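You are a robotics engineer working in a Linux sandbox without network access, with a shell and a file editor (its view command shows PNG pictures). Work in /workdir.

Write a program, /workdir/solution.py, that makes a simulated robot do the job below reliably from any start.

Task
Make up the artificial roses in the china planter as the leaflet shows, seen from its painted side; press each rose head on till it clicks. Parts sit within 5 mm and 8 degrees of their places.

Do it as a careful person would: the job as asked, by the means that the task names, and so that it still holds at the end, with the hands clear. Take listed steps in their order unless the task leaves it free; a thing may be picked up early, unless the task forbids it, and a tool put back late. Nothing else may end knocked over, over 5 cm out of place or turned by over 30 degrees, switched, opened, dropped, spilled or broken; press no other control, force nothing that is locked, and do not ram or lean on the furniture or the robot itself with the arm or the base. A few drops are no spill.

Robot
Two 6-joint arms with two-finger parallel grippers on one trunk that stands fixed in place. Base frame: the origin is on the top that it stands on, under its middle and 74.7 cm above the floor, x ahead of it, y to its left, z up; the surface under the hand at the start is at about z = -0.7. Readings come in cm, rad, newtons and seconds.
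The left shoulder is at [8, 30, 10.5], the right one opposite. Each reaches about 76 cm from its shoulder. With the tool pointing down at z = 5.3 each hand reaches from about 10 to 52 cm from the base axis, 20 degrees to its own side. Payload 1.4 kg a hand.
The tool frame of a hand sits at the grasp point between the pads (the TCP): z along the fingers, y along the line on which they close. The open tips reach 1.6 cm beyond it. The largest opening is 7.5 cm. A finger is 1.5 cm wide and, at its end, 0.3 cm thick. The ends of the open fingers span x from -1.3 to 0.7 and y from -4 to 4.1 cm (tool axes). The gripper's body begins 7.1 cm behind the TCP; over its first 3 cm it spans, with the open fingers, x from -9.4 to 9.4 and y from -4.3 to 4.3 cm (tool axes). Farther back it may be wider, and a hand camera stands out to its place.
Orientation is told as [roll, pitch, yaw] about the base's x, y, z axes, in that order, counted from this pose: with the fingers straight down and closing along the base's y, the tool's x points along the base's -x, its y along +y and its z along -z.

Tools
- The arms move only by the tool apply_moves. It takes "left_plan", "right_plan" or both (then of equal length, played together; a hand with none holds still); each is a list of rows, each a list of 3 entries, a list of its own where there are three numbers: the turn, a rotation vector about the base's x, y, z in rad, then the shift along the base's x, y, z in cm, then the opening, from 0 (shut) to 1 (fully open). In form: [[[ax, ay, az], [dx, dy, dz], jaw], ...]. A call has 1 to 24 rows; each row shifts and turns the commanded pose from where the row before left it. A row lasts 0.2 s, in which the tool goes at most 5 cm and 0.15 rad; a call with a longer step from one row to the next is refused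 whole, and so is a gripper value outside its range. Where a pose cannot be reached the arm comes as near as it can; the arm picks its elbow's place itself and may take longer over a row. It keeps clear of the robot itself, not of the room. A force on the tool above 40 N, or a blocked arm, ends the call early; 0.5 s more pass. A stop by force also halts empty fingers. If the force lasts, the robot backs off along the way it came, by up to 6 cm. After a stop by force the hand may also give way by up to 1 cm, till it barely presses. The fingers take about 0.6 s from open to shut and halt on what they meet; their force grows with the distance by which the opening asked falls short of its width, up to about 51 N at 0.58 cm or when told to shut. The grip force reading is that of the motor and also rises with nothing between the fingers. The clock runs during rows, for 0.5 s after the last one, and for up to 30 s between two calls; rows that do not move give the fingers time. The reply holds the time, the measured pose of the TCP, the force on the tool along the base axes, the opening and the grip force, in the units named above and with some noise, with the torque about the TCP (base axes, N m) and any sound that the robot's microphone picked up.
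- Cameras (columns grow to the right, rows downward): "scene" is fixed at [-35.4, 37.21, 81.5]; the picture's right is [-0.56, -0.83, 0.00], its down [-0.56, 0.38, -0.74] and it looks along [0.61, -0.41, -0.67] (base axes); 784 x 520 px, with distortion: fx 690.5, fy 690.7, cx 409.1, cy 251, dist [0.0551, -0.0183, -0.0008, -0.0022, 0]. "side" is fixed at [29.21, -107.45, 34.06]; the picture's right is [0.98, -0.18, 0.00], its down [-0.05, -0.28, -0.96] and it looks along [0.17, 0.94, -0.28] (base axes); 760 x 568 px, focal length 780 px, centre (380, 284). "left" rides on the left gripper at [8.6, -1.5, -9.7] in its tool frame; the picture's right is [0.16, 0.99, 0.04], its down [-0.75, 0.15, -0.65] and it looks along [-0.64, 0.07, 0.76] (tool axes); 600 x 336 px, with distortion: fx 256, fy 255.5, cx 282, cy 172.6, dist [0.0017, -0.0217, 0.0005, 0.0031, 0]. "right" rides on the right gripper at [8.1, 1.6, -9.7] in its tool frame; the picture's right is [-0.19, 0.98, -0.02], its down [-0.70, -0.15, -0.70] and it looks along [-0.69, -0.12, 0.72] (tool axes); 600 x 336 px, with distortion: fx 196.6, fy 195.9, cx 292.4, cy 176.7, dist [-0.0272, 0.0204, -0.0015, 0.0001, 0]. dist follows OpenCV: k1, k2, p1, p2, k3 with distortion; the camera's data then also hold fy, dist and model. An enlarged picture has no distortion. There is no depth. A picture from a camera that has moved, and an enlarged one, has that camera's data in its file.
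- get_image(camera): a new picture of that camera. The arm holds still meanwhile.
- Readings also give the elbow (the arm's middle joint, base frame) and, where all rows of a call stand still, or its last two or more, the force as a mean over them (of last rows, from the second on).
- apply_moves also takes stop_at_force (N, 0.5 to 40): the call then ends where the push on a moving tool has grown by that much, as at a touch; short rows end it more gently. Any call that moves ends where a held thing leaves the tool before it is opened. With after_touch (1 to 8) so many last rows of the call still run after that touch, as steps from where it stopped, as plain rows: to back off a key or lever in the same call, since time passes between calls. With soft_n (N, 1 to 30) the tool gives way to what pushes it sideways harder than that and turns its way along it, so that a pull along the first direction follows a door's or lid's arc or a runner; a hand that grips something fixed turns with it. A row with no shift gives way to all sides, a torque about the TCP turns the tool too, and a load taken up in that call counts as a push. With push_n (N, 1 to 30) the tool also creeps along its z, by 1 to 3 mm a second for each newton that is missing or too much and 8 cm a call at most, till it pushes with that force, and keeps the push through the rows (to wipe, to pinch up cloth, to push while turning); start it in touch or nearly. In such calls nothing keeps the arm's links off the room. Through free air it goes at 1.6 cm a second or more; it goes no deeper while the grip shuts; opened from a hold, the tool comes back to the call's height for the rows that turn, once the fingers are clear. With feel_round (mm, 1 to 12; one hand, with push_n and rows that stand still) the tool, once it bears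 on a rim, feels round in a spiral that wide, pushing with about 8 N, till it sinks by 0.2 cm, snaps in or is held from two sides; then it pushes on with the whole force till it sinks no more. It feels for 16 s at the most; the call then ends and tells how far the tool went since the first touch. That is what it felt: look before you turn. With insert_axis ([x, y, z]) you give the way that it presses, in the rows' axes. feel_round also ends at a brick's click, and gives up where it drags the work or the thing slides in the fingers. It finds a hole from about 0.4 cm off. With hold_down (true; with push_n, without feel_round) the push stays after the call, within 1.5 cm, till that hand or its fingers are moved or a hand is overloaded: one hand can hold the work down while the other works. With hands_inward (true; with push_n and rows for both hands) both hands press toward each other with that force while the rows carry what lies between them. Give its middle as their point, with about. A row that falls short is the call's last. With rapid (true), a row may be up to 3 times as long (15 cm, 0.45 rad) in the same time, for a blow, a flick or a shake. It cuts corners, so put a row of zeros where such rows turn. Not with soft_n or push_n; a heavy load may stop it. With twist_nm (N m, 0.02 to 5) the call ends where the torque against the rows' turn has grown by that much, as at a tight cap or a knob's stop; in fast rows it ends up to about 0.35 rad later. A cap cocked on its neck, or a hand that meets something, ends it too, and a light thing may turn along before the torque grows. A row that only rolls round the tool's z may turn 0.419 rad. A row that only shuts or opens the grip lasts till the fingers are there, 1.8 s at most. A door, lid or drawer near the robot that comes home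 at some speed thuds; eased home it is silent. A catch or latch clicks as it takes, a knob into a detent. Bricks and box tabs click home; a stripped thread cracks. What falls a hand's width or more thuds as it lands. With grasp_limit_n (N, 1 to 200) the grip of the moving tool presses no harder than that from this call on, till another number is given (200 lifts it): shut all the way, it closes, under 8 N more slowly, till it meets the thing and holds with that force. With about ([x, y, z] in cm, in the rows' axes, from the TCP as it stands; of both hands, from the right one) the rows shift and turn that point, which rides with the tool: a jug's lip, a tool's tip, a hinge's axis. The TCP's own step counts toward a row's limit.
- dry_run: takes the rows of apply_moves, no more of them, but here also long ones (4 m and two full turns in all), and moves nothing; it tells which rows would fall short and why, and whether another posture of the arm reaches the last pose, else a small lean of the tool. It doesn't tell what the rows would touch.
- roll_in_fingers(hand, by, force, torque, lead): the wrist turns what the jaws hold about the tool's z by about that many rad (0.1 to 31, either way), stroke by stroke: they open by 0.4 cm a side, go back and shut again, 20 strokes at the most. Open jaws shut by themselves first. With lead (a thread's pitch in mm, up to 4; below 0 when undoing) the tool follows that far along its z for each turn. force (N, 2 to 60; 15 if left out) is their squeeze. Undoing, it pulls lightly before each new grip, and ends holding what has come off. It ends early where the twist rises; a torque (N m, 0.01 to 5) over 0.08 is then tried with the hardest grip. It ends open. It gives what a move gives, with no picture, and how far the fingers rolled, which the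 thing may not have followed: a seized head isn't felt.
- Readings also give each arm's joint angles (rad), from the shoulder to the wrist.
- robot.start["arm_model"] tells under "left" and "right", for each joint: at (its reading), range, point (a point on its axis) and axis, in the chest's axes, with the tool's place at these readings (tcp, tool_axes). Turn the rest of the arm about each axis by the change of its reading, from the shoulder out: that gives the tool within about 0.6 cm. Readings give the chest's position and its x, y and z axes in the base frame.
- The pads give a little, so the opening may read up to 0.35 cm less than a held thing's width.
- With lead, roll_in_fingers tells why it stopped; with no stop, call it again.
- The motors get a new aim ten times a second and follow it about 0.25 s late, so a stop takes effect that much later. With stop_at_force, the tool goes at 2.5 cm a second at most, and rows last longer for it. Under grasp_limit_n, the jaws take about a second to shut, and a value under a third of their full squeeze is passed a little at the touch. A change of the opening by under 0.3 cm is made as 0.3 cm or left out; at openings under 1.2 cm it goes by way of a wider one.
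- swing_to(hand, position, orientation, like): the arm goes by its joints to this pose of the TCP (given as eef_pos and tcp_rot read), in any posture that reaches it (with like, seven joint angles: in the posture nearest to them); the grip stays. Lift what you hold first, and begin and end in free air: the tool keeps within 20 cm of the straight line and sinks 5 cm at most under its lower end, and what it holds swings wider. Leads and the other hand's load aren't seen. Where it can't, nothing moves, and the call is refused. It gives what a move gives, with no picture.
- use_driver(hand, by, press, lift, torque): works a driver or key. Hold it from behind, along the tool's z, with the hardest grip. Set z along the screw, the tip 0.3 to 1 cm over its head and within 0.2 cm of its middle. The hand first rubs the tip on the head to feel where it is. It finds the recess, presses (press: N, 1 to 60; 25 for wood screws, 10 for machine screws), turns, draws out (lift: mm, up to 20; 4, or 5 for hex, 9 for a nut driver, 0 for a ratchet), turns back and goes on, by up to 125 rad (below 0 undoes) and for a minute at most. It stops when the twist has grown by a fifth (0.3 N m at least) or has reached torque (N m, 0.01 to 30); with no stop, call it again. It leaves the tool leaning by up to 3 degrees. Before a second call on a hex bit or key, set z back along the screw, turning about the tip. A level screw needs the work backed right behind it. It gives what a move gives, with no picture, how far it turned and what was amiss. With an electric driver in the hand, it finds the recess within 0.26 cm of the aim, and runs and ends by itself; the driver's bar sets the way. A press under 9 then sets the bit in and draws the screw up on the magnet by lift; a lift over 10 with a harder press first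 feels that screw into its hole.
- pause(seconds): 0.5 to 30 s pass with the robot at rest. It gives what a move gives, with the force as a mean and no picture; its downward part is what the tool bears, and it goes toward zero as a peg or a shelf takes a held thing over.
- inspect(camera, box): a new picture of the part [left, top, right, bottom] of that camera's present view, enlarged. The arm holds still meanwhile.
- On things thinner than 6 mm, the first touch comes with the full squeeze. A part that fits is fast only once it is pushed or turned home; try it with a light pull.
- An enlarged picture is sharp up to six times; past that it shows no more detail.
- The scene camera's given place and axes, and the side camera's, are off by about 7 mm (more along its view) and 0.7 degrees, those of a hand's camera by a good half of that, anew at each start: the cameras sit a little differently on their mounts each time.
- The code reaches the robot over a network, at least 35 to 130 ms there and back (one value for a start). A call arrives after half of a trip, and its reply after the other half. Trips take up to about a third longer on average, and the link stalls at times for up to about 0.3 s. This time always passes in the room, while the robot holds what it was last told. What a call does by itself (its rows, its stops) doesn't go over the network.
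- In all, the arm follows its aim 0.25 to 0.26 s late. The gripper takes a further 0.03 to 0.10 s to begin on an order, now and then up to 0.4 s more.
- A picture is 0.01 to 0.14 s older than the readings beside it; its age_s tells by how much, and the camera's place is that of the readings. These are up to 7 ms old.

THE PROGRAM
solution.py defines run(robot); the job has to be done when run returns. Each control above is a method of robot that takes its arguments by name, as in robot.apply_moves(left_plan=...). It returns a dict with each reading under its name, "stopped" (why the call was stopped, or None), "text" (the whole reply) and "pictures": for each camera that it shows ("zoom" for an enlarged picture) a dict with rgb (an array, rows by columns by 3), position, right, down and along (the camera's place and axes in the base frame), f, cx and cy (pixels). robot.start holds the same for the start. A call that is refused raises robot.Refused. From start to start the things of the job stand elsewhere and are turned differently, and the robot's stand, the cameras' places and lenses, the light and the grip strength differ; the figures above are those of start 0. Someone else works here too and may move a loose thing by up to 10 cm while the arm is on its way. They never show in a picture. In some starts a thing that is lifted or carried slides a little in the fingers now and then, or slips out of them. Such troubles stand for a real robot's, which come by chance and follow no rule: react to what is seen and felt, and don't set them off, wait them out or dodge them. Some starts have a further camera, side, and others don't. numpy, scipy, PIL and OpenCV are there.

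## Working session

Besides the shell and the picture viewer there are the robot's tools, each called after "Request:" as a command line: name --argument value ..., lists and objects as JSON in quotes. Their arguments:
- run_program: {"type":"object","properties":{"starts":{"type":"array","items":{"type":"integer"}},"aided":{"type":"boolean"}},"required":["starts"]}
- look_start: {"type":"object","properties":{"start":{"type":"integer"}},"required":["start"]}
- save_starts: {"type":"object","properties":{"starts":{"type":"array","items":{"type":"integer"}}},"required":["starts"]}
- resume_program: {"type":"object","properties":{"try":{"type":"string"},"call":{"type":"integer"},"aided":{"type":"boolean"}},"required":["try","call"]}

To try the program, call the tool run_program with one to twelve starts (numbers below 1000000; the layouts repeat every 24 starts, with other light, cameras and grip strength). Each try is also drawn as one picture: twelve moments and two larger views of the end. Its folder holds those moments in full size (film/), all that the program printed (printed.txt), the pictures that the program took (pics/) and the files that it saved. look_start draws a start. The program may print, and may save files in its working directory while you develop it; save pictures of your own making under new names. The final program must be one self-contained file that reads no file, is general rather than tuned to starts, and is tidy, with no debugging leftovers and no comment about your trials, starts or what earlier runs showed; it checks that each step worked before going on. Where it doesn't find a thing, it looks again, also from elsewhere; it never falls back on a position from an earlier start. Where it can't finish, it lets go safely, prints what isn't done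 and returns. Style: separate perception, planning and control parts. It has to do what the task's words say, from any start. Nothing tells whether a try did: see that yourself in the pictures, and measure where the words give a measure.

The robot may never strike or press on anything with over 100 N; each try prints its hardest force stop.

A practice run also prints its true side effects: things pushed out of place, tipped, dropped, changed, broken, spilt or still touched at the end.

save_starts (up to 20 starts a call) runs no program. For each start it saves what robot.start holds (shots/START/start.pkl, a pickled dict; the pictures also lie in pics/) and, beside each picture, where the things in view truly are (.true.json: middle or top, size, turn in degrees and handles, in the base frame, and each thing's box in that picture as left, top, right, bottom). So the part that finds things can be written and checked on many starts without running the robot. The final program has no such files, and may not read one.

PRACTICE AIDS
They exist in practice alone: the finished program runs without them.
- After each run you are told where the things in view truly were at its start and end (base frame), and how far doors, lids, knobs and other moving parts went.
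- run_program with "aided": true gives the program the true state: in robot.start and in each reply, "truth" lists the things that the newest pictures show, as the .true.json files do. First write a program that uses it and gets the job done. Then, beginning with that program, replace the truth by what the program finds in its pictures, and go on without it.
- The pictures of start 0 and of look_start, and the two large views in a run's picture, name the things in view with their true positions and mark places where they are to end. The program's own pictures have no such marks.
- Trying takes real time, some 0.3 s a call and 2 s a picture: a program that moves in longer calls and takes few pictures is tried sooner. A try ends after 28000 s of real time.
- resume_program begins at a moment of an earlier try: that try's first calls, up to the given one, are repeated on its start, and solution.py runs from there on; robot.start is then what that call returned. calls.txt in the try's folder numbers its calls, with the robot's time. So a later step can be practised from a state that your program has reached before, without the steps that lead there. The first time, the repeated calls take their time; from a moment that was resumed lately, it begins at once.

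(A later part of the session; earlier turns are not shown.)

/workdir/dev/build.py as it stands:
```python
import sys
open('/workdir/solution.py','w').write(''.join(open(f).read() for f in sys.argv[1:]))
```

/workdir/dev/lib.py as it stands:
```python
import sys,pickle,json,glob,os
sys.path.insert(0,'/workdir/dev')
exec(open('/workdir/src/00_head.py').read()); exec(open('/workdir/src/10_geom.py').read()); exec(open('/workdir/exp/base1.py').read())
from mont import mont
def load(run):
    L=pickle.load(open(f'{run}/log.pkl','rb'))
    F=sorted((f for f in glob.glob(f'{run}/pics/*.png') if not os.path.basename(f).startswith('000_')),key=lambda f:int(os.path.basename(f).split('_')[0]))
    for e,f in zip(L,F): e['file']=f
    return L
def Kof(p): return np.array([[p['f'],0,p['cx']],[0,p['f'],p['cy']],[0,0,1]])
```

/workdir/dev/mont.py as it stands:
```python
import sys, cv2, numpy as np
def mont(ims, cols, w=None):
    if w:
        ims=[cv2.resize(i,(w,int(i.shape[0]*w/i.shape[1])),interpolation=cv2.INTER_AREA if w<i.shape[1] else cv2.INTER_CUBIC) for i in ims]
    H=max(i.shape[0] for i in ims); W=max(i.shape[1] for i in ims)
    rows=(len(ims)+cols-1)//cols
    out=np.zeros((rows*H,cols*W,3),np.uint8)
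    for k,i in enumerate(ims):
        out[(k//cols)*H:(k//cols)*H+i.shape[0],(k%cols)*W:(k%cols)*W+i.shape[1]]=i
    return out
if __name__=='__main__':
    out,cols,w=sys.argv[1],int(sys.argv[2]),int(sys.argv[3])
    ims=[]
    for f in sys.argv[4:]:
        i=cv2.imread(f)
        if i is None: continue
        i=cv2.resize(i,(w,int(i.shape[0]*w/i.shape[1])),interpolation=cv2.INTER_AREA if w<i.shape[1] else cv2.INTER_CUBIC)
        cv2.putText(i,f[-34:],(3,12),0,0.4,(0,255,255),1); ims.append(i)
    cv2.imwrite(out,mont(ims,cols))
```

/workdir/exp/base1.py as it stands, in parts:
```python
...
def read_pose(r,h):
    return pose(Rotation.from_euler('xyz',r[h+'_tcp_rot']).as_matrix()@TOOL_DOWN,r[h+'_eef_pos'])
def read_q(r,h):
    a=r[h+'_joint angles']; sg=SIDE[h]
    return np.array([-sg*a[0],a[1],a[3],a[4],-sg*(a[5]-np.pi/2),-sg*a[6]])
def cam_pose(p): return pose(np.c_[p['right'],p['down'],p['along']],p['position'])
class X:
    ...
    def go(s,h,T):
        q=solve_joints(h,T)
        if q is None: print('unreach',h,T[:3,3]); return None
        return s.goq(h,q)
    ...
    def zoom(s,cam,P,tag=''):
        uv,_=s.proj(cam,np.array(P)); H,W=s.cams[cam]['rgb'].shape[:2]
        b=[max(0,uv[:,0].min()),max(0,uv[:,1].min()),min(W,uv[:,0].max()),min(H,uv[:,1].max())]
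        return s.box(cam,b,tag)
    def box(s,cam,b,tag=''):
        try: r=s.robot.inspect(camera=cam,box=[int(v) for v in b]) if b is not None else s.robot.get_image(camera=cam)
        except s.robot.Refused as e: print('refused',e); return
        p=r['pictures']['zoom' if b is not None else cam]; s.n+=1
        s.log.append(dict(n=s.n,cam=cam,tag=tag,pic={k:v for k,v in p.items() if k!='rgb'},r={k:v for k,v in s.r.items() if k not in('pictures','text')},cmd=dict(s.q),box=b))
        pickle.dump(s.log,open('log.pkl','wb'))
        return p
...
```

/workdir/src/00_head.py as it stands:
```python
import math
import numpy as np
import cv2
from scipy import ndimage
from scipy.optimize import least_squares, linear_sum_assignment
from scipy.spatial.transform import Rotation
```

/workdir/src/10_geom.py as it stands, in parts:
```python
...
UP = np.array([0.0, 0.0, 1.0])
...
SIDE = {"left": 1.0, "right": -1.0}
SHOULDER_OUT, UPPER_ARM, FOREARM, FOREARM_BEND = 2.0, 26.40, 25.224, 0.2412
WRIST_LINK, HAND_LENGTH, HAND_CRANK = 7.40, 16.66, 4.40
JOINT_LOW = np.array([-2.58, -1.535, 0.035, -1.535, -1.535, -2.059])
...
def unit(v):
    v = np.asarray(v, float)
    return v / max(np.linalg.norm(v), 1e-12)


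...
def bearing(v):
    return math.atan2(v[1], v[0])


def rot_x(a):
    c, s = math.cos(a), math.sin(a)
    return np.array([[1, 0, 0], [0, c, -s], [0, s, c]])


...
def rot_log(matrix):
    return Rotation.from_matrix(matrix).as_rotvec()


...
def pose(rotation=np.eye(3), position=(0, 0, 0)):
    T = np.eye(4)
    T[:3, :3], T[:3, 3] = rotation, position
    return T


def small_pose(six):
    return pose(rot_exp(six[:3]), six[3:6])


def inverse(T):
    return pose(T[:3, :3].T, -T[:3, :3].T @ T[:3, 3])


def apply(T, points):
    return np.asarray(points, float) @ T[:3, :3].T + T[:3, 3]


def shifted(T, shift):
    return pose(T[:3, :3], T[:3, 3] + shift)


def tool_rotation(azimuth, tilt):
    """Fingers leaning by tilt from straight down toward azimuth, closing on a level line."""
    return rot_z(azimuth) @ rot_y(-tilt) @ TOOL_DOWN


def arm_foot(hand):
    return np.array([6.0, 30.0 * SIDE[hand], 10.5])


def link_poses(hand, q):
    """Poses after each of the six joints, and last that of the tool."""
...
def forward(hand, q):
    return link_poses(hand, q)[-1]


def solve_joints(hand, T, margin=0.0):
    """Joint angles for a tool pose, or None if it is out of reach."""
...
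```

```bash
cd /workdir; cat > dev/fiterr.py <<'E'
from lib import *
PL=np.load('dev/refpose.npy')
AX=[2,1,1,1,0,2]
COM=[(1,[0,0,13],1.3),(2,[-1,0,13],1.0),(3,[0,0,4],.45),(4,[0,0,3],.4),(5,[1,0,9],.6)]
def torque(h,q):
    Ls=link_poses(h,q); t=np.zeros(6)
    for k,c,m in COM:
        P=apply(Ls[k],c)
        for j in range(k+1): t[j]+=np.cross(P-Ls[j][:3,3],[0,0,-9.81*m])@Ls[j][:3,AX[j]]/100
    return t
def prep(run):
    L=[e for e in pickle.load(open(run+'/m.pkl','rb')) if e['cam'] in SIDE and e['m'] is not None]
    prev=None
    for e in L:
        h=e['cam']; T=read_pose(e['r'],h); e['q']=solve_joints(h,T,-.1); e['mount']=inverse(T)@cam_pose(e['pic']); e['tq']=torque(h,e['q'])
        if e['tag'].startswith('back'):
            e['dir']=prev['dir'].copy(); e['dir'][int(e['tag'][4])]=-int(e['tag'][5:])
        else: e['dir']=np.sign(e['q']-prev['q']) if prev and prev['cam']==h else np.zeros(6)
        prev=e
        X,U=e['m']; K=Kof(e['pic']); f=lambda d:(lambda P:(P[:,:2]/P[:,2:]).ravel())(apply(small_pose(d)@e['E'],X)@K.T)
        J=np.array([(f(d*1e-5)-f(d*0))/1e-5 for d in np.eye(6)]).T
        cov=np.linalg.inv(J.T@J)*.3**2+np.diag([2e-4]*3+[.01]*3)**2
        e['W']=np.linalg.cholesky(np.linalg.inv(cov)).T
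    return L
def fit(L,terms,show=False):
    names={'off':(6,.05),'he':(6,np.r_[[.008]*3,[.4]*3]),'comp':(6,.02),'bl':(6,.005),'gs':(6,.01),'sc':(6,.03),'q2':(6,.02),'geo':(42,np.tile(np.r_[[.01]*3,[.1]*3],7)),'base':(6,np.r_[[.01]*3,[.3]*3]),'tool':(6,np.r_[[.05]*3,[.5]*3])}
    idx={};n=7;sig=[np.r_[[.03]*3,[2.]*3,.002]]
    for h in SIDE:
        for t in terms: idx[h,t]=slice(n,n+names[t][0]); n+=names[t][0]; sig.append(np.ones(names[t][0])*names[t][1])
    sig=np.concatenate(sig)
    def cam(x,e):
        h=e['cam']; g=lambda t:x[idx[h,t]] if (h,t) in idx else np.zeros(names[t][0])
        q=e['q']+g('off')+g('comp')*e['tq']-g('bl')*e['dir']+g('gs')*np.tanh(e['tq']/.03)+g('sc')*(e['q']-[0,0,1.5,0,0,0])+g('q2')*(e['q']-[0,0,1.5,0,0,0])**2
        if 'geo' in terms:
            Ls=link_poses(h,q); G=g('geo').reshape(7,6); T=pose(position=arm_foot(h)); P=T
            for k in range(7): T=T@small_pose(G[k])@inverse(P)@Ls[k]; P=Ls[k]
        else: T=forward(h,q)
        F=pose(position=arm_foot(h))
        return F@small_pose(g('base'))@inverse(F)@T@small_pose(g('tool'))@e['mount']@small_pose(g('he'))
    def err(x,e):
        E=e['E'].copy(); E[:3,3]*=1+x[6]
        D=inverse(cam(x,e))@PL@small_pose(x[:6])@inverse(E); return np.r_[cv2.Rodrigues(D[:3,:3])[0].ravel(),D[:3,3]]
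    res=lambda x:np.concatenate([e['W']@err(x,e) for e in L]+[x/sig])
    x=np.zeros(n)
    for it in range(3):
        r=res(x); J=np.array([(res(x+d*1e-6)-r)/1e-6 for d in np.eye(n)]).T if it<2 else J; x=x-np.linalg.lstsq(J,r,rcond=None)[0]
    Er=np.array([err(x,e) for e in L])
    print(terms,'chi',round(np.sqrt(np.mean(res(x)**2)),2),'deg',np.degrees(Er[:,:3].std(0)),'cm',Er[:,3:].std(0))
    if show:
        print('leaf',x[6],(PL@small_pose(x[:6]))[:3].ravel())
        for k,s in idx.items():
            if k[1]!='geo': print(k,np.round(x[s]*1000,1))
if __name__=='__main__':
  for i,run in enumerate(sys.argv[1:]):
    L=prep(run)
    if i==0:
        for t in(['off','he'],['off','he','comp'],['off','he','comp','bl','gs'],['off','he','comp','bl','gs','sc'],['off','he','comp','bl','gs','geo'],['off','he','comp','bl','gs','geo','sc','q2']): fit(L,t)
    fit(L,['off','he','comp','bl','gs'],True)
E
time python3 dev/fiterr.py runs/006_start{0,24,48}
```

```text
['off', 'he'] chi 5.31 deg [0.157 0.155 0.156] cm [0.132 0.124 0.071]
['off', 'he', 'comp'] chi 4.22 deg [0.13  0.132 0.118] cm [0.119 0.105 0.071]
['off', 'he', 'comp', 'bl', 'gs'] chi 2.72 deg [0.111 0.097 0.078] cm [0.106 0.096 0.047]
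['off', 'he', 'comp', 'bl', 'gs', 'sc'] chi 2.52 deg [0.108 0.09  0.067] cm [0.091 0.09  0.046]
['off', 'he', 'comp', 'bl', 'gs', 'geo'] chi 2.1 deg [0.089 0.058 0.045] cm [0.058 0.066 0.036]
['off', 'he', 'comp', 'bl', 'gs', 'geo', 'sc', 'q2'] chi 1.96 deg [0.09  0.056 0.044] cm [0.052 0.069 0.037]
['off', 'he', 'comp', 'bl', 'gs'] chi 2.72 deg [0.111 0.097 0.078] cm [0.106 0.096 0.047]
leaf 0.003949877087548579 [ 0.196 -0.505  0.841 69.261 -0.981 -0.098  0.17  14.182 -0.003 -0.857 -0.515 25.891]
('left', 'off') [ 2.5  8.1 -0.8  5.2 -3.2 20.8]
('left', 'he') [   2.1    5.9   -5.5  261.1 -215.2 -100.4]
('left', 'comp') [ -0.    0.6   0.6   5.    6.  -93. ]
('left', 'bl') [ 1.2  0.4 -0.1  0.3  0.6  0.6]
('left', 'gs') [ 0.   0.8 -0.   0.2  0.8  5.8]
('right', 'off') [  3.4  -1.6  10.3 -16.2   3.7 -16.7]
('right', 'he') [  5.5   1.3  -8.1 -86.6 154.5 -99.3]
('right', 'comp') [ 0.   0.9  0.2  4.6  6.8 14.4]
('right', 'bl') [ 2.3  0.6 -0.2 -0.   0.8  0.6]
('right', 'gs') [ 0.   2.1  0.4  0.8  1.3 -0.5]
['off', 'he', 'comp', 'bl', 'gs'] chi 3.19 deg [0.115 0.14  0.095] cm [0.13 0.1  0.08]
leaf 0.0035315191743920268 [ 0.197 -0.505  0.84  69.201 -0.98  -0.1    0.169 14.24  -0.002 -0.857 -0.515 25.898]
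('left', 'off') [ 3.6  7.  -5.3  7.6 -3.  -5.8]
('left', 'he') [   2.5  -11.3   13.3 -230.    37.7 -254.2]
('left', 'comp') [  0.    0.6   1.5   3.6   6.9 -40. ]
('left', 'bl') [2.  0.4 0.  0.3 1.5 0.5]
('left', 'gs') [ 0.   1.6 -0.2  0.3  1.2  3.1]
('right', 'off') [  4.6   0.1   5.3 -13.4   3.1  -8.8]
('right', 'he') [   4.9   11.2  -13.8 -207.7  340.3  -90.3]
('right', 'comp') [ -0.    1.    0.9   3.9  12.1 -46.5]
('right', 'bl') [ 1.7  0.4 -0.   0.1  0.4  0.7]
('right', 'gs') [0.  0.5 0.2 0.5 0.  2.3]
['off', 'he', 'comp', 'bl', 'gs'] chi 2.46 deg [0.121 0.087 0.075] cm [0.09  0.11  0.059]
leaf 0.003829819530827676 [ 0.197 -0.503  0.842 69.25  -0.98  -0.099  0.171 14.249 -0.003 -0.859 -0.513 26.002]
('left', 'off') [ 3.7  7.8 -6.   7.6 -2.5 10.3]
('left', 'he') [  -2.     2.9    2.1   82.6 -129.  -265.8]
('left', 'comp') [  0.    0.8   1.6   3.9   7.1 -21.9]
('left', 'bl') [ 1.8  0.2 -0.2  0.2  0.8  0.4]
('left', 'gs') [ 0.  -0.3 -0.2  0.3  1.7  1.9]
('right', 'off') [  3.6   2.9   1.  -12.6   2.5 -19.6]
('right', 'he') [   0.4    4.6   -1.2   75.1   42.2 -644. ]
('right', 'comp') [  0.    0.6   0.9   4.1  10.8 -14.8]
('right', 'bl') [2.4 0.5 0.2 0.5 0.9 0.7]
('right', 'gs') [0.  1.2 0.  2.2 0.9 0.9]
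real	0m18.042s
user	0m20.085s
sys	0m0.088s
```

```bash
cd /workdir; cat > exp/e3.py <<'E'
def look(x,h,C,target,roll=0):
    # place the hand camera at C, with target at the picture's upper middle
    d=unit(np.array(target)-C); az=bearing(d); el=math.acos(-d[2])
    R=tool_rotation(az,el-np.radians(22)); T=pose(R,C-R@x.mount[h][:3,3]); return x.go(h,T)
def ball(c,r): return [np.array(c)+d*r*s for d in np.eye(3) for s in(1,-1)]
def run(robot):
    x=X(robot); h='right'
    x.go('left',pose(tool_rotation(0.2,0.3),[36,40,20]))
    x.go(h,pose(tool_rotation(0,0.5),[36,-35,22]))
    T=pose(tool_rotation(0,np.pi/2),[52,-45,33]); x.go(h,T); x.zoom('side',ball(apply(T,[0,0,-12]),15),'side'); x.zoom('side',ball(apply(T,[0,0,-2]),5),'side')
    T=pose(rot_x(-np.pi/2)@tool_rotation(0,np.pi/2),[52,-45,34]); x.go(h,T); x.zoom('side',ball(apply(T,[0,0,-5]),9),'front open')
    x.box(h,None,'open')
    x.jaw[h]=0; x.go(h,T); x.zoom('side',ball(apply(T,[0,0,-3]),6),'front shut'); x.box(h,None,'shut'); x.zoom(h,ball(apply(T,[0,0,0.5]),1.5),'tips')
    x.jaw[h]=1
    x.go(h,pose(tool_rotation(0,np.pi/2),[52,-45,33]))
    h='left'
    x.go(h,pose(tool_rotation(-0.3,0.9),[25,27,20]))
    look(x,h,np.array([19.,24,10]),[40,15,9])
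    x.zoom(h,ball([40.2,15,9],10),'stems'); x.zoom(h,ball([39.2,21.3,16],3),'long top'); x.zoom(h,ball([40.2,17.2,12.5],3),'med top'); x.zoom(h,ball([40.9,13.1,9.5],3),'short top'); x.zoom(h,ball([39.2,21.3,3],3),'foot')
    x.zoom('side',ball([14.9,14.4,0.2],4),'leaf'); x.zoom('scene',ball([14.9,14.4,0.2],6),'leaf')
E
python3 dev/build.py src/00_head.py src/10_geom.py exp/base1.py exp/e3.py
```

```text
(no output)
```

Request:
run_program --starts '[0]' --aided true

```text
start 0: the program ran to its end; ended at 18 s after 22 calls; force stops 0; side effects: none; picture: runs/007_start0/film.png
truly, at the start (base frame, cm): china planter middle [39.2, -20.8, 2.2], turned -81.0 degrees; stem block middle [23.0, -24.7, 2.4], turned -71.0 degrees; short flower stem middle [40.9, 13.1, 5.7], turned -80.0 degrees; medium flower stem middle [42.4, 5.0, 7.4], turned -80.0 degrees; leaf pair middle [50.2, 3.3, 0.2], turned -171.0 degrees; long flower stem middle [39.2, 21.3, 9.1], turned -80.0 degrees; leaf pair middle [14.9, 14.4, 0.2], turned 76.0 degrees; medium flower stem middle [40.2, 17.2, 7.4], turned -80.0 degrees; leaf pair middle [24.5, 30.1, 0.2], turned -115.0 degrees; short flower stem middle [41.6, 9.1, 5.7], turned -80.0 degrees; yellow rose head middle [50.1, -20.1, 1.0], turned 112.0 degrees; white rose head middle [63.2, -41.9, 1.0], turned 136.0 degrees; blue rose head middle [34.6, -36.6, 1.0], turned 9.0 degrees; red rose head middle [56.5, -33.3, 1.0], turned 170.0 degrees; pink rose head middle [31.6, -48.1, 1.0], turned -133.0 degrees; rose planter leaflet middle [67.7, -8.5, 13.1], turned -79.0 degrees
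truly, at the end (base frame, cm): china planter middle [39.2, -20.8, 2.2], turned -81.0 degrees; stem block middle [23.0, -24.7, 2.4], turned -71.0 degrees; short flower stem middle [40.9, 13.1, 5.7], turned -80.0 degrees; medium flower stem middle [42.4, 5.0, 7.4], turned -80.0 degrees; leaf pair middle [50.2, 3.3, 0.2], turned -171.0 degrees; long flower stem middle [39.2, 21.3, 9.1], turned -80.0 degrees; leaf pair middle [14.9, 14.4, 0.2], turned 76.0 degrees; medium flower stem middle [40.2, 17.2, 7.4], turned -80.0 degrees; leaf pair middle [24.5, 30.1, 0.2], turned -115.0 degrees; short flower stem middle [41.6, 9.1, 5.7], turned -80.0 degrees; yellow rose head middle [50.1, -20.1, 1.0], turned 112.0 degrees; white rose head middle [63.2, -41.9, 1.0], turned 136.0 degrees; blue rose head middle [34.6, -36.6, 1.0], turned 9.0 degrees; red rose head middle [56.5, -33.3, 1.0], turned 170.0 degrees; pink rose head middle [31.6, -48.1, 1.0], turned -133.0 degrees
```

```bash
cd /workdir; R=$(ls -d runs/* | tail -1); python3 dev/mont.py /tmp/a.png 3 660 $(ls $R/pics/*.png | grep -v /000_ | head -7); python3 dev/mont.py /tmp/b.png 3 660 $(ls $R/pics/*.png | grep -v /000_ | tail -n +8)
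```

```text
(no output)
```

View /tmp/a.png

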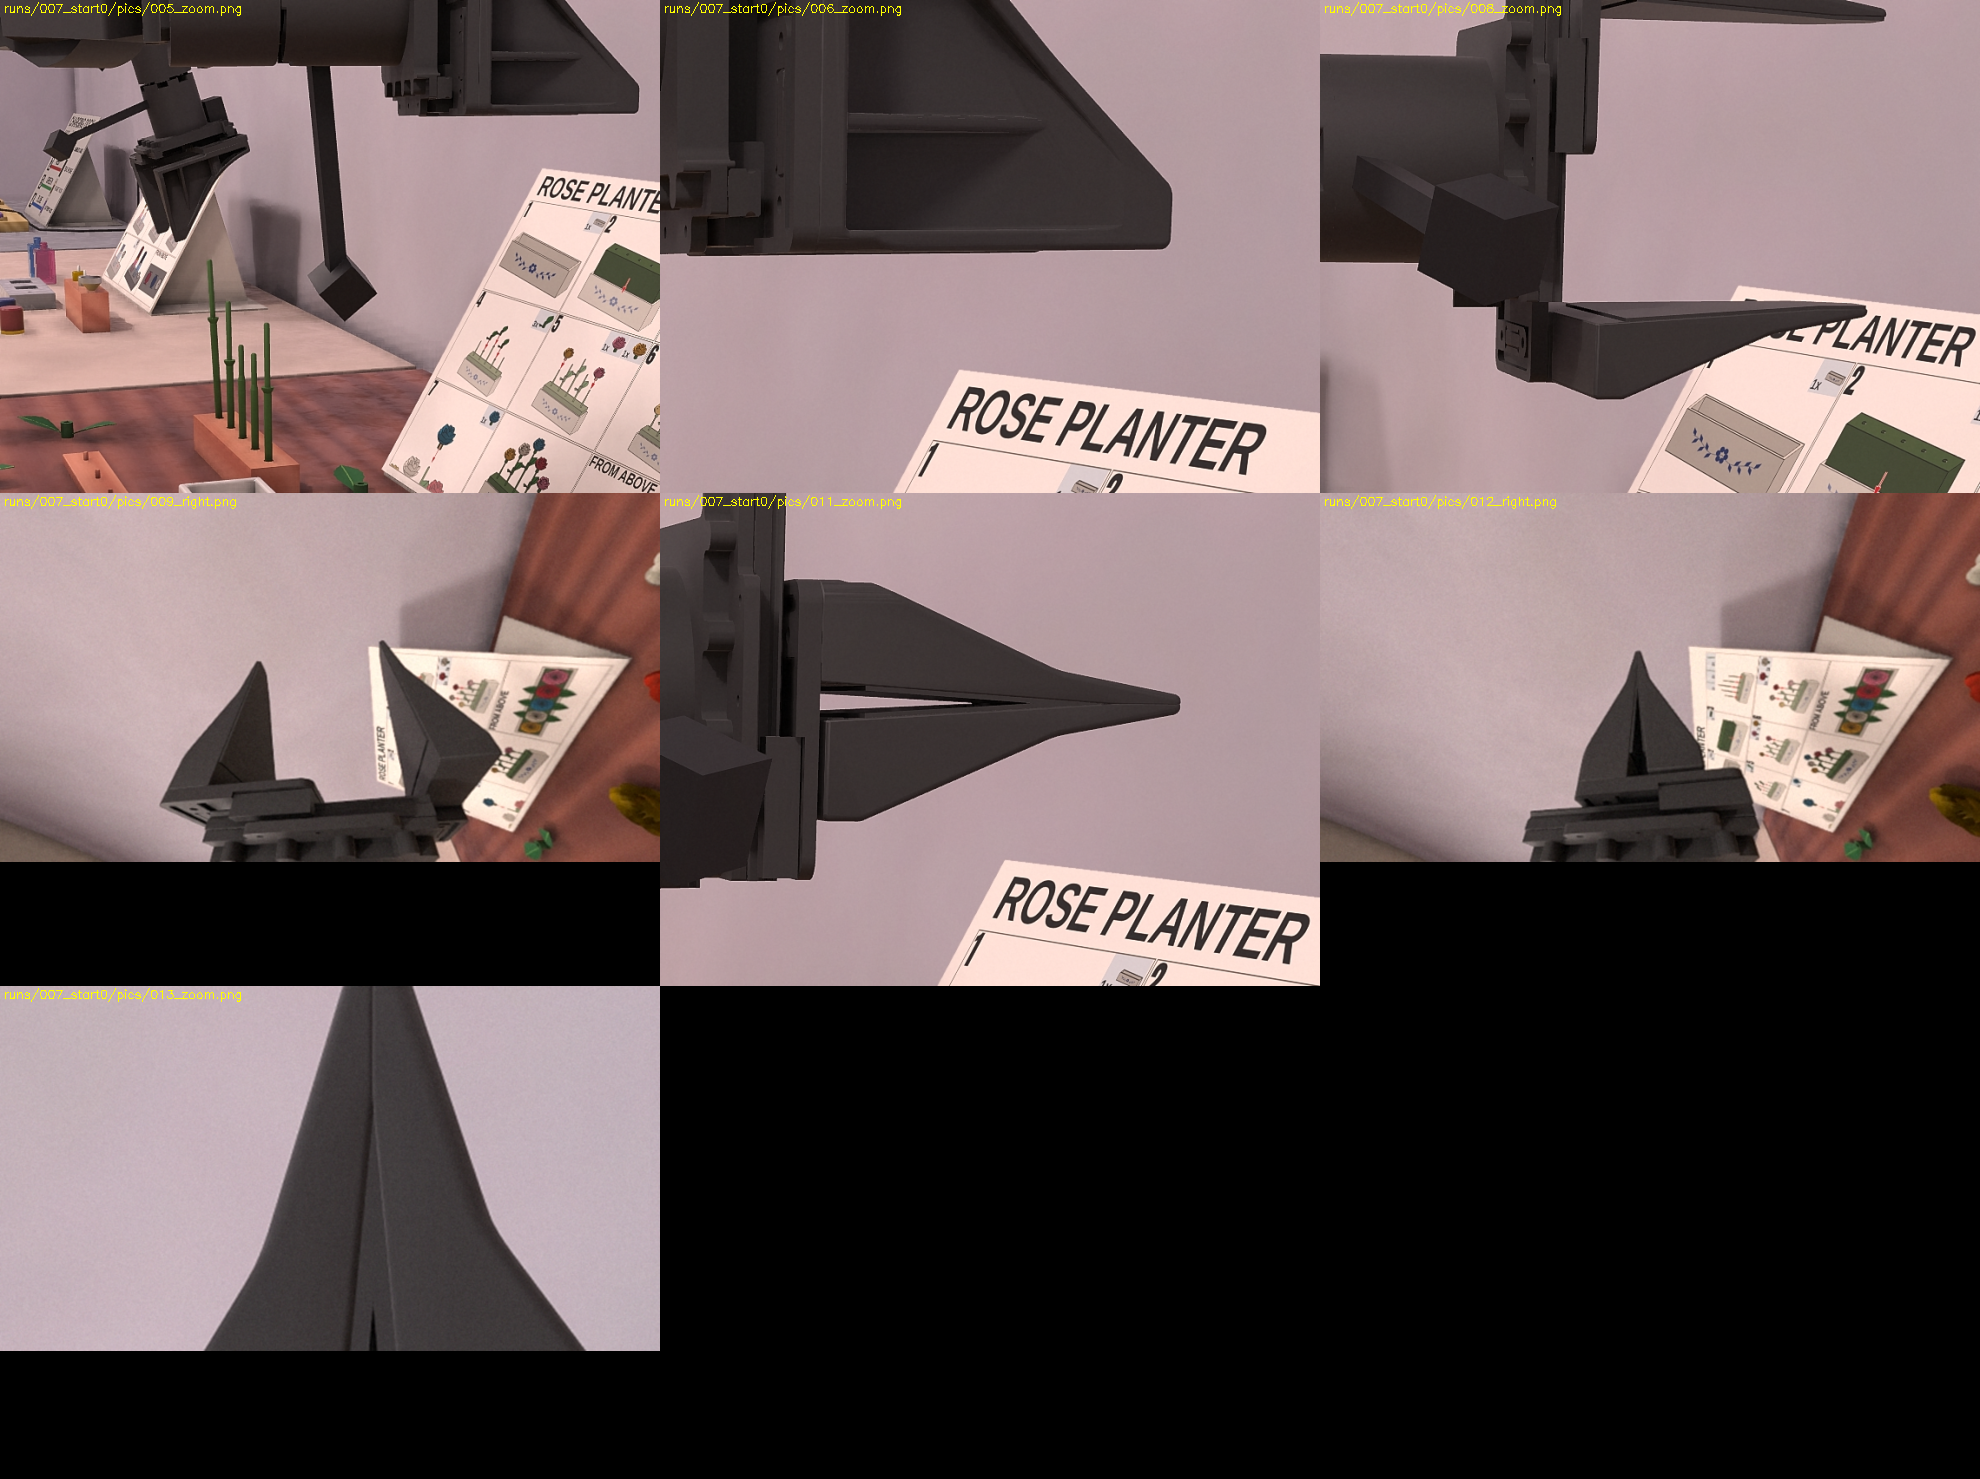

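View /tmp/b.png

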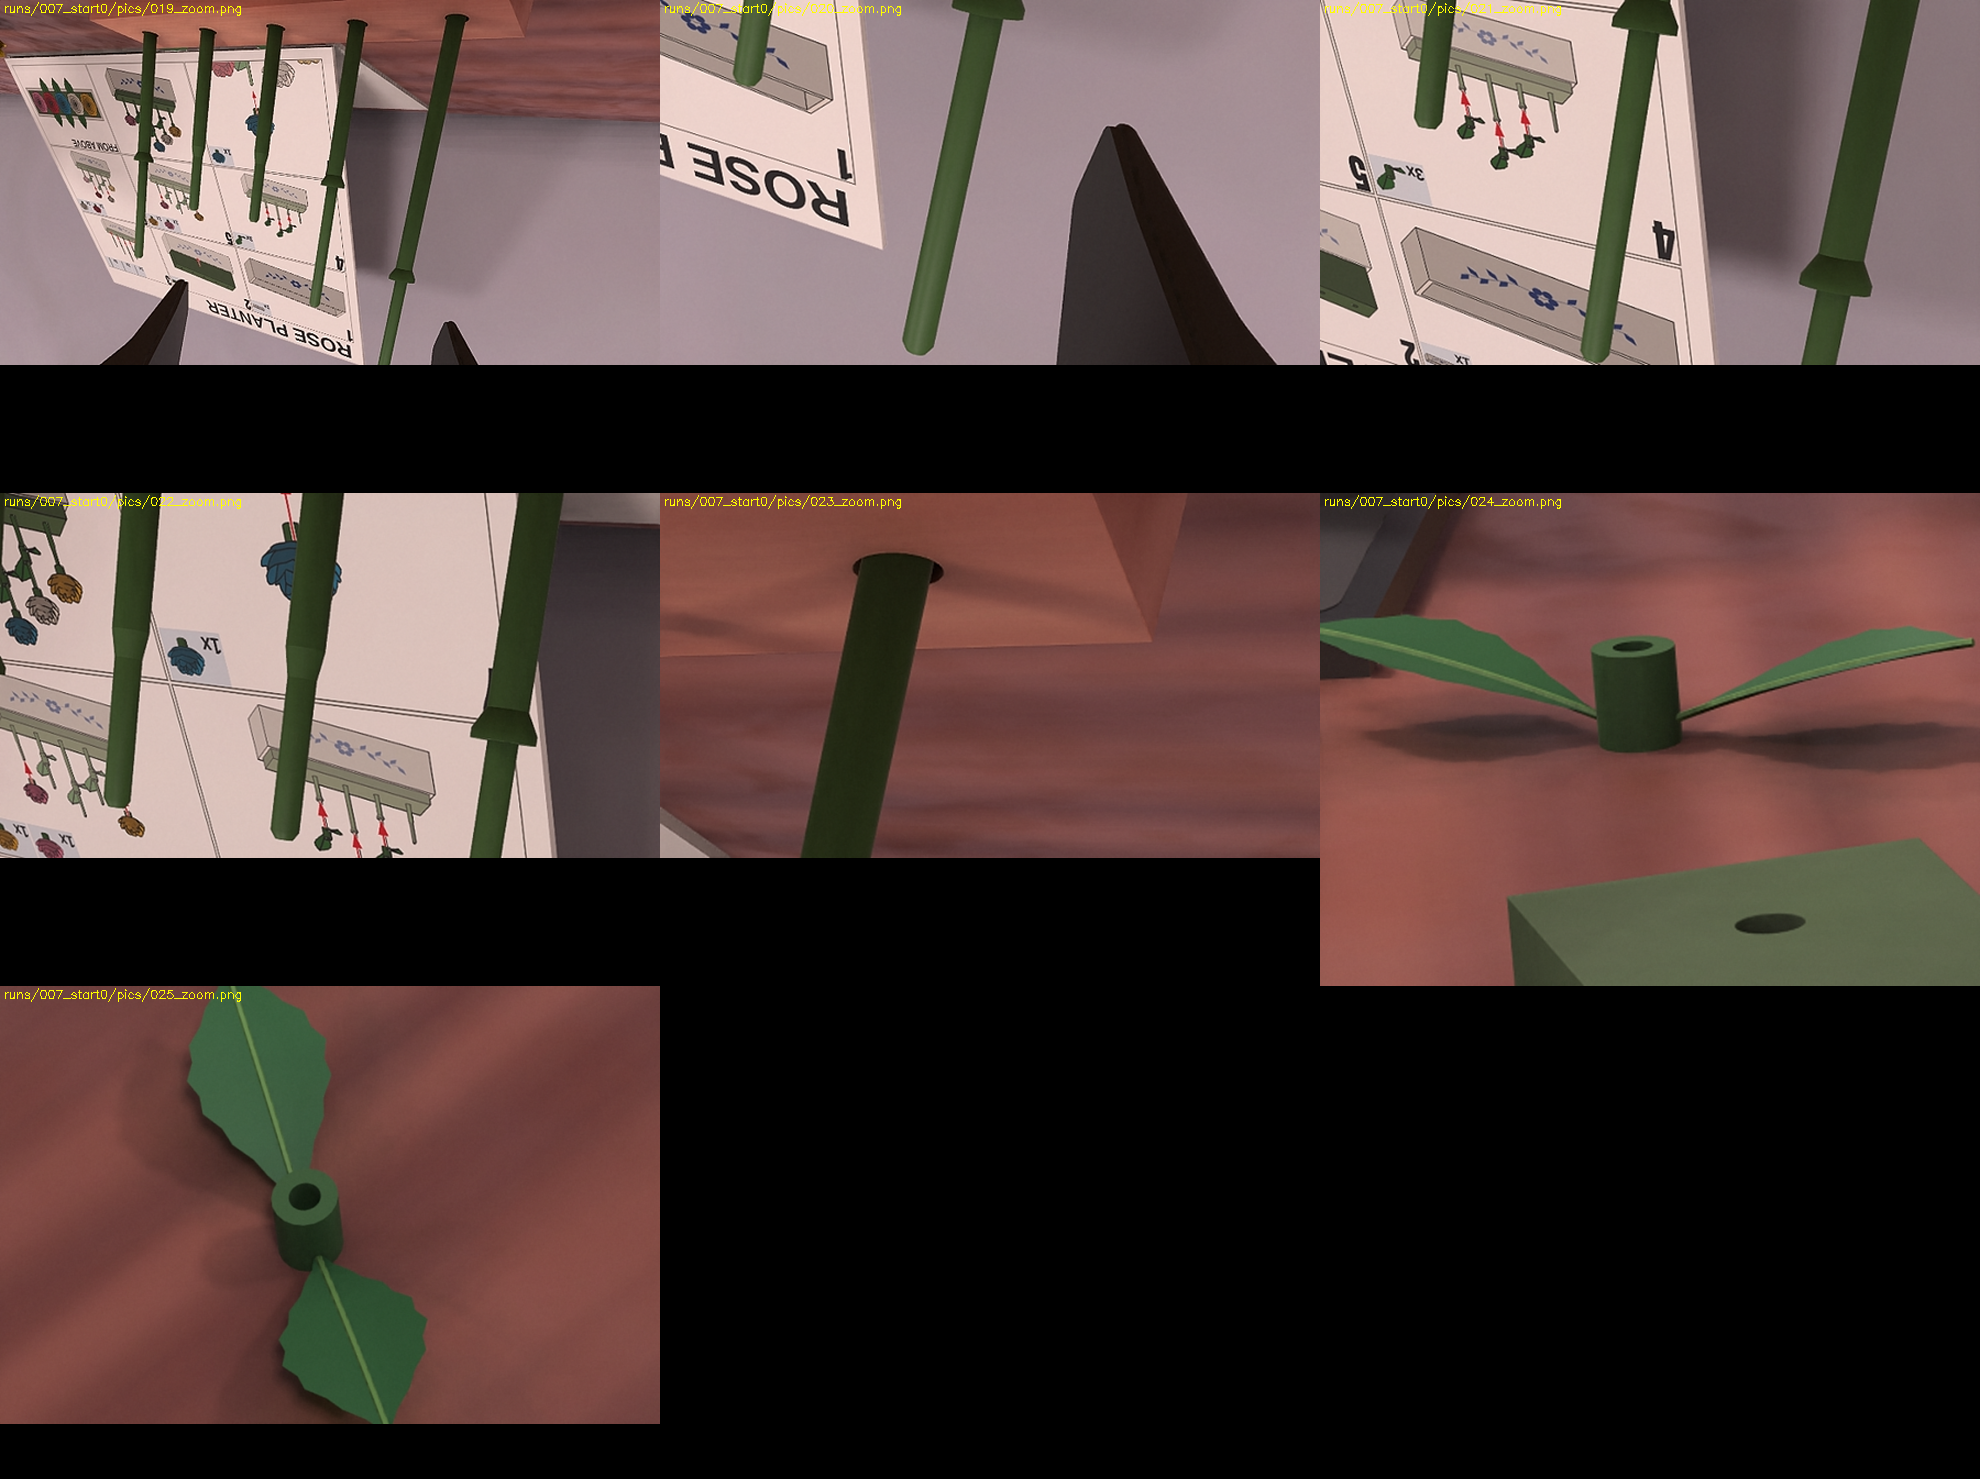

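```bash
cd /workdir; cat > dev/stiff.py <<'E'
from lib import *
from fiterr import torque,AX
for run in ['runs/006_start0','runs/006_start24','runs/006_start48']:
  L=load(run)
  for h in SIDE:
    G=[];Tq=[];Gr=[];D=[]
    for e in L:
        if e['cam']!=h: continue
        T=read_pose(e['r'],h); q=solve_joints(h,T,-.1); Ls=link_poses(h,q); D.append(q-read_q(e['r'],h))
        F=np.array(e['r'][h+'_wrist_force']);M=np.array(e['r'][h+'_moment'])
        Tq.append([Ls[j][:3,AX[j]]@(M+np.cross(T[:3,3]-Ls[j][:3,3],F)/100) for j in range(6)]); G.append(e['cmd'][h]-q); Gr.append(torque(h,q))
    G,Tq,Gr=map(np.array,(G,Tq,Gr))
    print(run,h,'kp',np.array([-np.polyfit(G[:,j],Tq[:,j],1)[0] for j in range(6)]).round(1),'gap+',np.array([np.median(G[G[:,j]>0,j]) for j in range(6)]).round(4)*1000,'gap-',np.array([np.median(G[G[:,j]<0,j]) for j in range(6)]).round(4)*1000,'sd',np.abs(G).std(0).round(4)*1000)
print(np.array(D).std(0)*1000,np.array(D).mean(0)*1000)
L=load('runs/007_start0')
def profile(e,P,zs):
    p=e['pic'];C=cam_pose(p);im=cv2.imread(e['file']).astype(np.float32); g=(im[...,1]-np.maximum(im[...,0],im[...,2]))/(im.sum(2)+20)
    n=unit(np.cross(UP,P-C[:3,3])); s=np.arange(-2,2,.01); out=[]
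    for z in zs:
        X=apply(inverse(C),P+UP*z+s[:,None]*n)@Kof(p).T; uv=X[:,:2]/X[:,2:]
        v=ndimage.map_coordinates(g,uv.T[::-1],order=1)>0.0; lab,k=ndimage.label(v); out.append(np.bincount(lab)[1:].max()*.01 if k else 0)
    return ' '.join(f'{z:.2f}:{o:.2f}' for z,o in zip(zs,out))
print(profile(L[8],np.array([39.2,21.3,0]),np.r_[np.arange(13,14.2,.1),np.arange(17.6,18.8,.05)]))
print(profile(L[9],np.array([40.2,17.2,0]),np.r_[np.arange(9.4,10.8,.1),np.arange(14.6,15.4,.1)]))
print(profile(L[10],np.array([40.9,13.1,0]),np.r_[np.arange(8,12.2,.2)]))
print(profile(L[11],np.array([39.2,21.3,0]),np.r_[np.arange(3,5,.2)]))
E
python3 dev/stiff.py
```

```text
runs/006_start0 left kp [ 14.8 -10.   38.5 -10.2  -0.3   0.9] gap+ [4.2 6.6 7.2 9.8 5.3 5. ] gap- [ -5.8  -4.8 -10.8  -6.4  -9.8  -6.8] sd [4.2 4.3 6.6 7.  6.5 3.9]
runs/006_start0 right kp [17.   1.3 12.5 -8.2 -0.8  5. ] gap+ [5.1 4.7 7.6 8.6 8.2 6.7] gap- [ -5.   -4.1 -11.  -12.3  -8.4  -6.1] sd [3.7 5.3 9.9 6.3 4.8 3.7]
runs/006_start24 left kp [  6.9 -14.6  30.   -5.4  -1.6   1.2] gap+ [3.  3.3 8.9 5.9 8.1 6.8] gap- [ -7.9  -5.9  -6.4 -11.  -13.   -6.6] sd [4.8 5.3 7.1 6.3 6.5 4.3]
runs/006_start24 right kp [ 9.6 -3.6 24.4 -5.4  0.4  2.7] gap+ [ 5.4 10.2 10.1 11.9  8.6  7.2] gap- [-3.3 -5.4 -8.4 -9.8 -9.  -4.3] sd [4.5 5.8 7.5 5.9 5.8 5.2]
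runs/006_start48 left kp [ -2.8 -32.8  38.1  -3.2   1.5   2. ] gap+ [ 3.2  3.3  8.8 10.4 10.   4.6] gap- [ -3.1  -8.8 -11.1  -7.7  -5.2  -5.3] sd [4.1 4.9 6.2 6.2 6.  5.9]
runs/006_start48 right kp [ -8.3  -8.2  53.7 -14.5  -1.1   2.8] gap+ [2.6 7.5 5.5 9.4 5.9 6. ] gap- [ -2.9  -6.3  -9.2 -10.8  -7.5  -5.6] sd [2.3 4.2 5.7 6.5 4.2 4.9]
[1.078 1.157 1.518 1.861 1.374 1.633] [-0.351 -0.04  -0.025  1.105 -0.402 -0.685]
13.00:0.00 13.10:0.45 13.20:0.98 13.30:1.04 13.40:0.50 13.50:0.51 13.60:0.50 13.70:0.50 13.80:0.51 13.90:0.51 14.00:0.51 14.10:0.51 17.60:0.51 17.65:0.51 17.70:0.52 17.75:0.51 17.80:0.51 17.85:0.51 17.90:0.51 17.95:0.51 18.00:0.51 18.05:0.51 18.10:0.51 18.15:0.51 18.20:0.51 18.25:0.51 18.30:0.51 18.35:0.51 18.40:0.50 18.45:0.51 18.50:0.50 18.55:0.52 18.60:0.52 18.65:0.51 18.70:0.51 18.75:0.51
9.40:0.00 9.50:0.05 9.60:0.70 9.70:0.83 9.80:0.94 9.90:1.03 10.00:1.02 10.10:0.49 10.20:0.49 10.30:0.49 10.40:0.49 10.50:0.49 10.60:0.49 10.70:0.49 10.80:0.49 14.60:0.50 14.70:0.51 14.80:0.51 14.90:0.51 15.00:0.50 15.10:0.49 15.20:0.51 15.30:0.50 15.40:0.46
8.00:0.70 8.20:0.67 8.40:0.66 8.60:0.65 8.80:0.66 9.00:0.66 9.20:0.61 9.40:0.54 9.60:0.49 9.80:0.49 10.00:0.48 10.20:0.49 10.40:0.49 10.60:0.50 10.80:0.51 11.00:0.52 11.20:0.50 11.40:0.49 11.60:0.49 11.80:0.49 12.00:0.49
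3.00:0.00 3.20:0.00 3.40:0.00 3.60:0.60 3.80:0.61 4.00:0.62 4.20:0.62 4.40:0.63 4.60:0.63 4.80:0.64
```

```bash
cd /workdir; cat > dev/fitkin2.py <<'E'
from lib import *
D=[]
for run in ['runs/006_start0','runs/006_start24','runs/006_start48']:
  for e in load(run):
    if e['cam'] in SIDE: D.append((e['cam'],read_q(e['r'],e['cam']),read_pose(e['r'],e['cam']),cam_pose(e['pic'])))
import lib
def res(p):
    lib.SHOULDER_OUT,lib.UPPER_ARM,lib.FOREARM,lib.FOREARM_BEND,lib.WRIST_LINK,lib.HAND_LENGTH,lib.HAND_CRANK=p[:7]
    return np.concatenate([np.r_[forward(h,q+p[7:13])[:3,3]-T[:3,3],20*rot_log(forward(h,q+p[7:13])[:3,:3]@T[:3,:3].T)] for h,q,T,_ in D])
p0=np.r_[2,26.4,25.224,.2412,7.4,16.66,4.4,np.zeros(6)]
print(res(p0).reshape(-1,6).std(0))
o=least_squares(res,p0); print(o.x,o.fun.reshape(-1,6).std(0))
M=np.array([(inverse(T)@C)[:3,3] for h,q,T,C in D[:42]]); print(M.std(0))
E
python3 dev/fitkin2.py
```

```text
[0.022 0.026 0.031 0.019 0.022 0.022]
[  2.     26.393  25.223 -24.475   7.395  16.635   4.402  -0.      0.    -24.716  24.716  -0.     -0.   ] [0.02  0.023 0.031 0.019 0.022 0.022]
[0.027 0.02  0.025]
```

```bash
cd /workdir; sed -i 's/7.40, 16.66, 4.40/7.40, 16.65, 4.40/' src/10_geom.py; cat > exp/e4.py <<'E'
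def run(robot):
    x=X(robot); h='right'; rng=np.random.default_rng(0); D=[]
    edge=np.array([5.5,11,12,13,10,6.5])/1000
    rd=lambda:solve_joints(h,read_pose(x.r,h),-.1)
    def to(q,n,still=0):
        q0=x.q[h]; Ts=[forward(h,q0+(q-q0)*t) for t in np.linspace(0,1,n+1)]
        rows=[[list(rot_log(b[:3,:3]@a[:3,:3].T)),list(b[:3,3]-a[:3,3]),x.jaw[h]] for a,b in zip(Ts,Ts[1:])]+[[[0,0,0],[0,0,0],x.jaw[h]]]*still
        x.q[h]=q; x.rows(h,rows)
    for k,T in enumerate([pose(tool_rotation(0.3,0.6),[38,-25,22]),pose(tool_rotation(0.2,0.9),[52,-25,14])]):
        x.go(h,T)
        for i in range(70):
            q=rd(); d=rng.choice([-1,1],6)*rng.choice([.002,.004,.008,.02],6); n=int(rng.choice([1,3])); a0=x.q[h]
            to(q+d+np.sign(d)*edge,n)
            D.append(dict(k=k,n=n,d=d,q0=q,q1=rd(),a0=a0,a1=x.q[h],r={a:b for a,b in x.r.items() if a.startswith(h)}))
    x.jaw[h]=0
    x.go(h,pose(tool_rotation(0,0.5),[40,-35,20]))
    for az,tilt,P in ((-0.6,0.5,[36,-60,4]),(-1.4,0.5,[20,-66,4])):
        x.go(h,pose(tool_rotation(az,tilt),np.array(P)+UP*12))
        T=pose(tool_rotation(az,tilt),P); x.go(h,T)
        for i in range(12):
            T=shifted(T,-UP*.5); a0=x.q[h]; q=rd(); to(solve_joints(h,T),1,3)
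            D.append(dict(k=2,n=1,d=0,q0=q,q1=rd(),a0=a0,a1=x.q[h],r={a:b for a,b in x.r.items() if a.startswith(h)}))
            if x.r['stopped'] or x.r[h+'_wrist_force'][2]>14: break
        x.go(h,shifted(T,UP*16))
    pickle.dump(D,open('d.pkl','wb'))
E
python3 dev/build.py src/00_head.py src/10_geom.py exp/base1.py exp/e4.py; cat > dev/ana4.py <<'E'
from lib import *
AX=[2,1,1,1,0,2]
for run in sys.argv[1:]:
    D=pickle.load(open(run+'/d.pkl','rb')); h='right'; print(run)
    for k in(0,1):
      for j in range(6):
        o=f'post{k} j{j+1}'
        for s in(1,-1):
          for m in(.002,.004,.008,.02):
            g=[1000*(e['a1'][j]-e['q1'][j]) for e in D if e['k']==k and e['d'][j]==s*m]
            o+=f' {np.mean(g):6.1f}±{np.std(g):3.1f}'
        for n in(1,3):
            g=[1000*abs(e['a1'][j]-e['q1'][j]) for e in D if e['k']==k and e['n']==n and abs(e['d'][j])>.003]; o+=f' n{n} {np.mean(g):4.1f}±{np.std(g):3.1f}'
        print(o)
    G=[];Tq=[]
    for e in D:
        T=read_pose(e['r'],h); Ls=link_poses(h,e['q1']); F=np.array(e['r'][h+'_wrist_force']);M=np.array(e['r'][h+'_moment'])
        Tq.append([Ls[j][:3,AX[j]]@(M+np.cross(T[:3,3]-Ls[j][:3,3],F)/100) for j in range(6)]); G.append(e['a1']-e['q1'])
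        if e['k']==2 and run==sys.argv[1] and F[2]>4: print(T[:3,3],forward(h,e['a1'])[2,3].round(2),F,(G[-1]*1000).round(1),np.round(Tq[-1],2))
    G,Tq=np.array(G),np.array(Tq); print('kp free',[round(-np.polyfit(G[:140,j],Tq[:140,j],1)[0],1) for j in range(6)],'press',[round(-np.polyfit(G[140:,j],Tq[140:,j],1)[0],1) for j in range(6)])
E
```

```text
(no output)
```

Request:
run_program --starts '[0,24]' --aided true

```text
start 0: the program ran to its end; ended at 184 s after 171 calls; force stops 0; side effects: none; picture: runs/008_start0/film.png
truly, at the start (base frame, cm): china planter middle [39.2, -20.8, 2.2], turned -81.0 degrees; stem block middle [23.0, -24.7, 2.4], turned -71.0 degrees; short flower stem middle [40.9, 13.1, 5.7], turned -80.0 degrees; medium flower stem middle [42.4, 5.0, 7.4], turned -80.0 degrees; leaf pair middle [50.2, 3.3, 0.2], turned -171.0 degrees; long flower stem middle [39.2, 21.3, 9.1], turned -80.0 degrees; leaf pair middle [14.9, 14.4, 0.2], turned 76.0 degrees; medium flower stem middle [40.2, 17.2, 7.4], turned -80.0 degrees; leaf pair middle [24.5, 30.1, 0.2], turned -115.0 degrees; short flower stem middle [41.6, 9.1, 5.7], turned -80.0 degrees; yellow rose head middle [50.1, -20.1, 1.0], turned 112.0 degrees; white rose head middle [63.2, -41.9, 1.0], turned 136.0 degrees; blue rose head middle [34.6, -36.6, 1.0], turned 9.0 degrees; red rose head middle [56.5, -33.3, 1.0], turned 170.0 degrees; pink rose head middle [31.6, -48.1, 1.0], turned -133.0 degrees; rose planter leaflet middle [67.7, -8.5, 13.1], turned -79.0 degrees
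truly, at the end (base frame, cm): china planter middle [39.2, -20.8, 2.2], turned -81.0 degrees; stem block middle [23.0, -24.7, 2.4], turned -71.0 degrees; short flower stem middle [40.9, 13.1, 5.7], turned -80.0 degrees; medium flower stem middle [42.4, 5.0, 7.4], turned -80.0 degrees; leaf pair middle [50.2, 3.3, 0.2], turned -171.0 degrees; long flower stem middle [39.2, 21.3, 9.1], turned -80.0 degrees; leaf pair middle [14.9, 14.4, 0.2], turned 76.0 degrees; medium flower stem middle [40.2, 17.2, 7.4], turned -80.0 degrees; leaf pair middle [24.5, 30.1, 0.2], turned -115.0 degrees; short flower stem middle [41.6, 9.1, 5.7], turned -80.0 degrees; yellow rose head middle [50.1, -20.1, 1.0], turned 112.0 degrees; white rose head middle [63.2, -41.9, 1.0], turned 136.0 degrees; blue rose head middle [34.6, -36.6, 1.0], turned 9.0 degrees; red rose head middle [56.5, -33.3, 1.0], turned 170.0 degrees; pink rose head middle [31.6, -48.1, 1.0], turned -133.0 degrees

start 24: the program ran to its end; ended at 186 s after 170 calls; force stops 0; side effects: none; picture: runs/008_start24/film.png
truly, at the start (base frame, cm): china planter middle [39.2, -20.8, 2.2], turned -81.0 degrees; stem block middle [23.0, -24.7, 2.4], turned -71.0 degrees; short flower stem middle [40.9, 13.1, 5.7], turned -80.0 degrees; medium flower stem middle [42.4, 5.0, 7.4], turned -80.0 degrees; leaf pair middle [50.2, 3.3, 0.2], turned -171.0 degrees; long flower stem middle [39.2, 21.3, 9.1], turned -80.0 degrees; leaf pair middle [14.9, 14.4, 0.2], turned 76.0 degrees; medium flower stem middle [40.2, 17.2, 7.4], turned -80.0 degrees; leaf pair middle [24.5, 30.1, 0.2], turned -115.0 degrees; short flower stem middle [41.6, 9.1, 5.7], turned -80.0 degrees; yellow rose head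 middle [50.1, -20.1, 1.0], turned 112.0 degrees; white rose head middle [63.2, -41.9, 1.0], turned 136.0 degrees; blue rose head middle [34.6, -36.6, 1.0], turned 9.0 degrees; red rose head middle [56.5, -33.3, 1.0], turned 170.0 degrees; pink rose head middle [31.6, -48.1, 1.0], turned -133.0 degrees; rose planter leaflet middle [67.7, -8.5, 13.1], turned -79.0 degrees
truly, at the end (base frame, cm): china planter middle [39.2, -20.8, 2.2], turned -81.0 degrees; stem block middle [23.0, -24.7, 2.4], turned -71.0 degrees; short flower stem middle [40.9, 13.1, 5.7], turned -80.0 degrees; medium flower stem middle [42.4, 5.0, 7.4], turned -80.0 degrees; leaf pair middle [50.2, 3.3, 0.2], turned -171.0 degrees; long flower stem middle [39.2, 21.3, 9.1], turned -80.0 degrees; leaf pair middle [14.9, 14.4, 0.2], turned 76.0 degrees; medium flower stem middle [40.2, 17.2, 7.4], turned -80.0 degrees; leaf pair middle [24.5, 30.1, 0.2], turned -115.0 degrees; short flower stem middle [41.6, 9.1, 5.7], turned -80.0 degrees; yellow rose head middle [50.1, -20.1, 1.0], turned 112.0 degrees; white rose head middle [63.2, -41.9, 1.0], turned 136.0 degrees; blue rose head middle [34.6, -36.6, 1.0], turned 9.0 degrees; red rose head middle [56.5, -33.3, 1.0], turned 170.0 degrees; pink rose head middle [31.6, -48.1, 1.0], turned -133.0 degrees
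```

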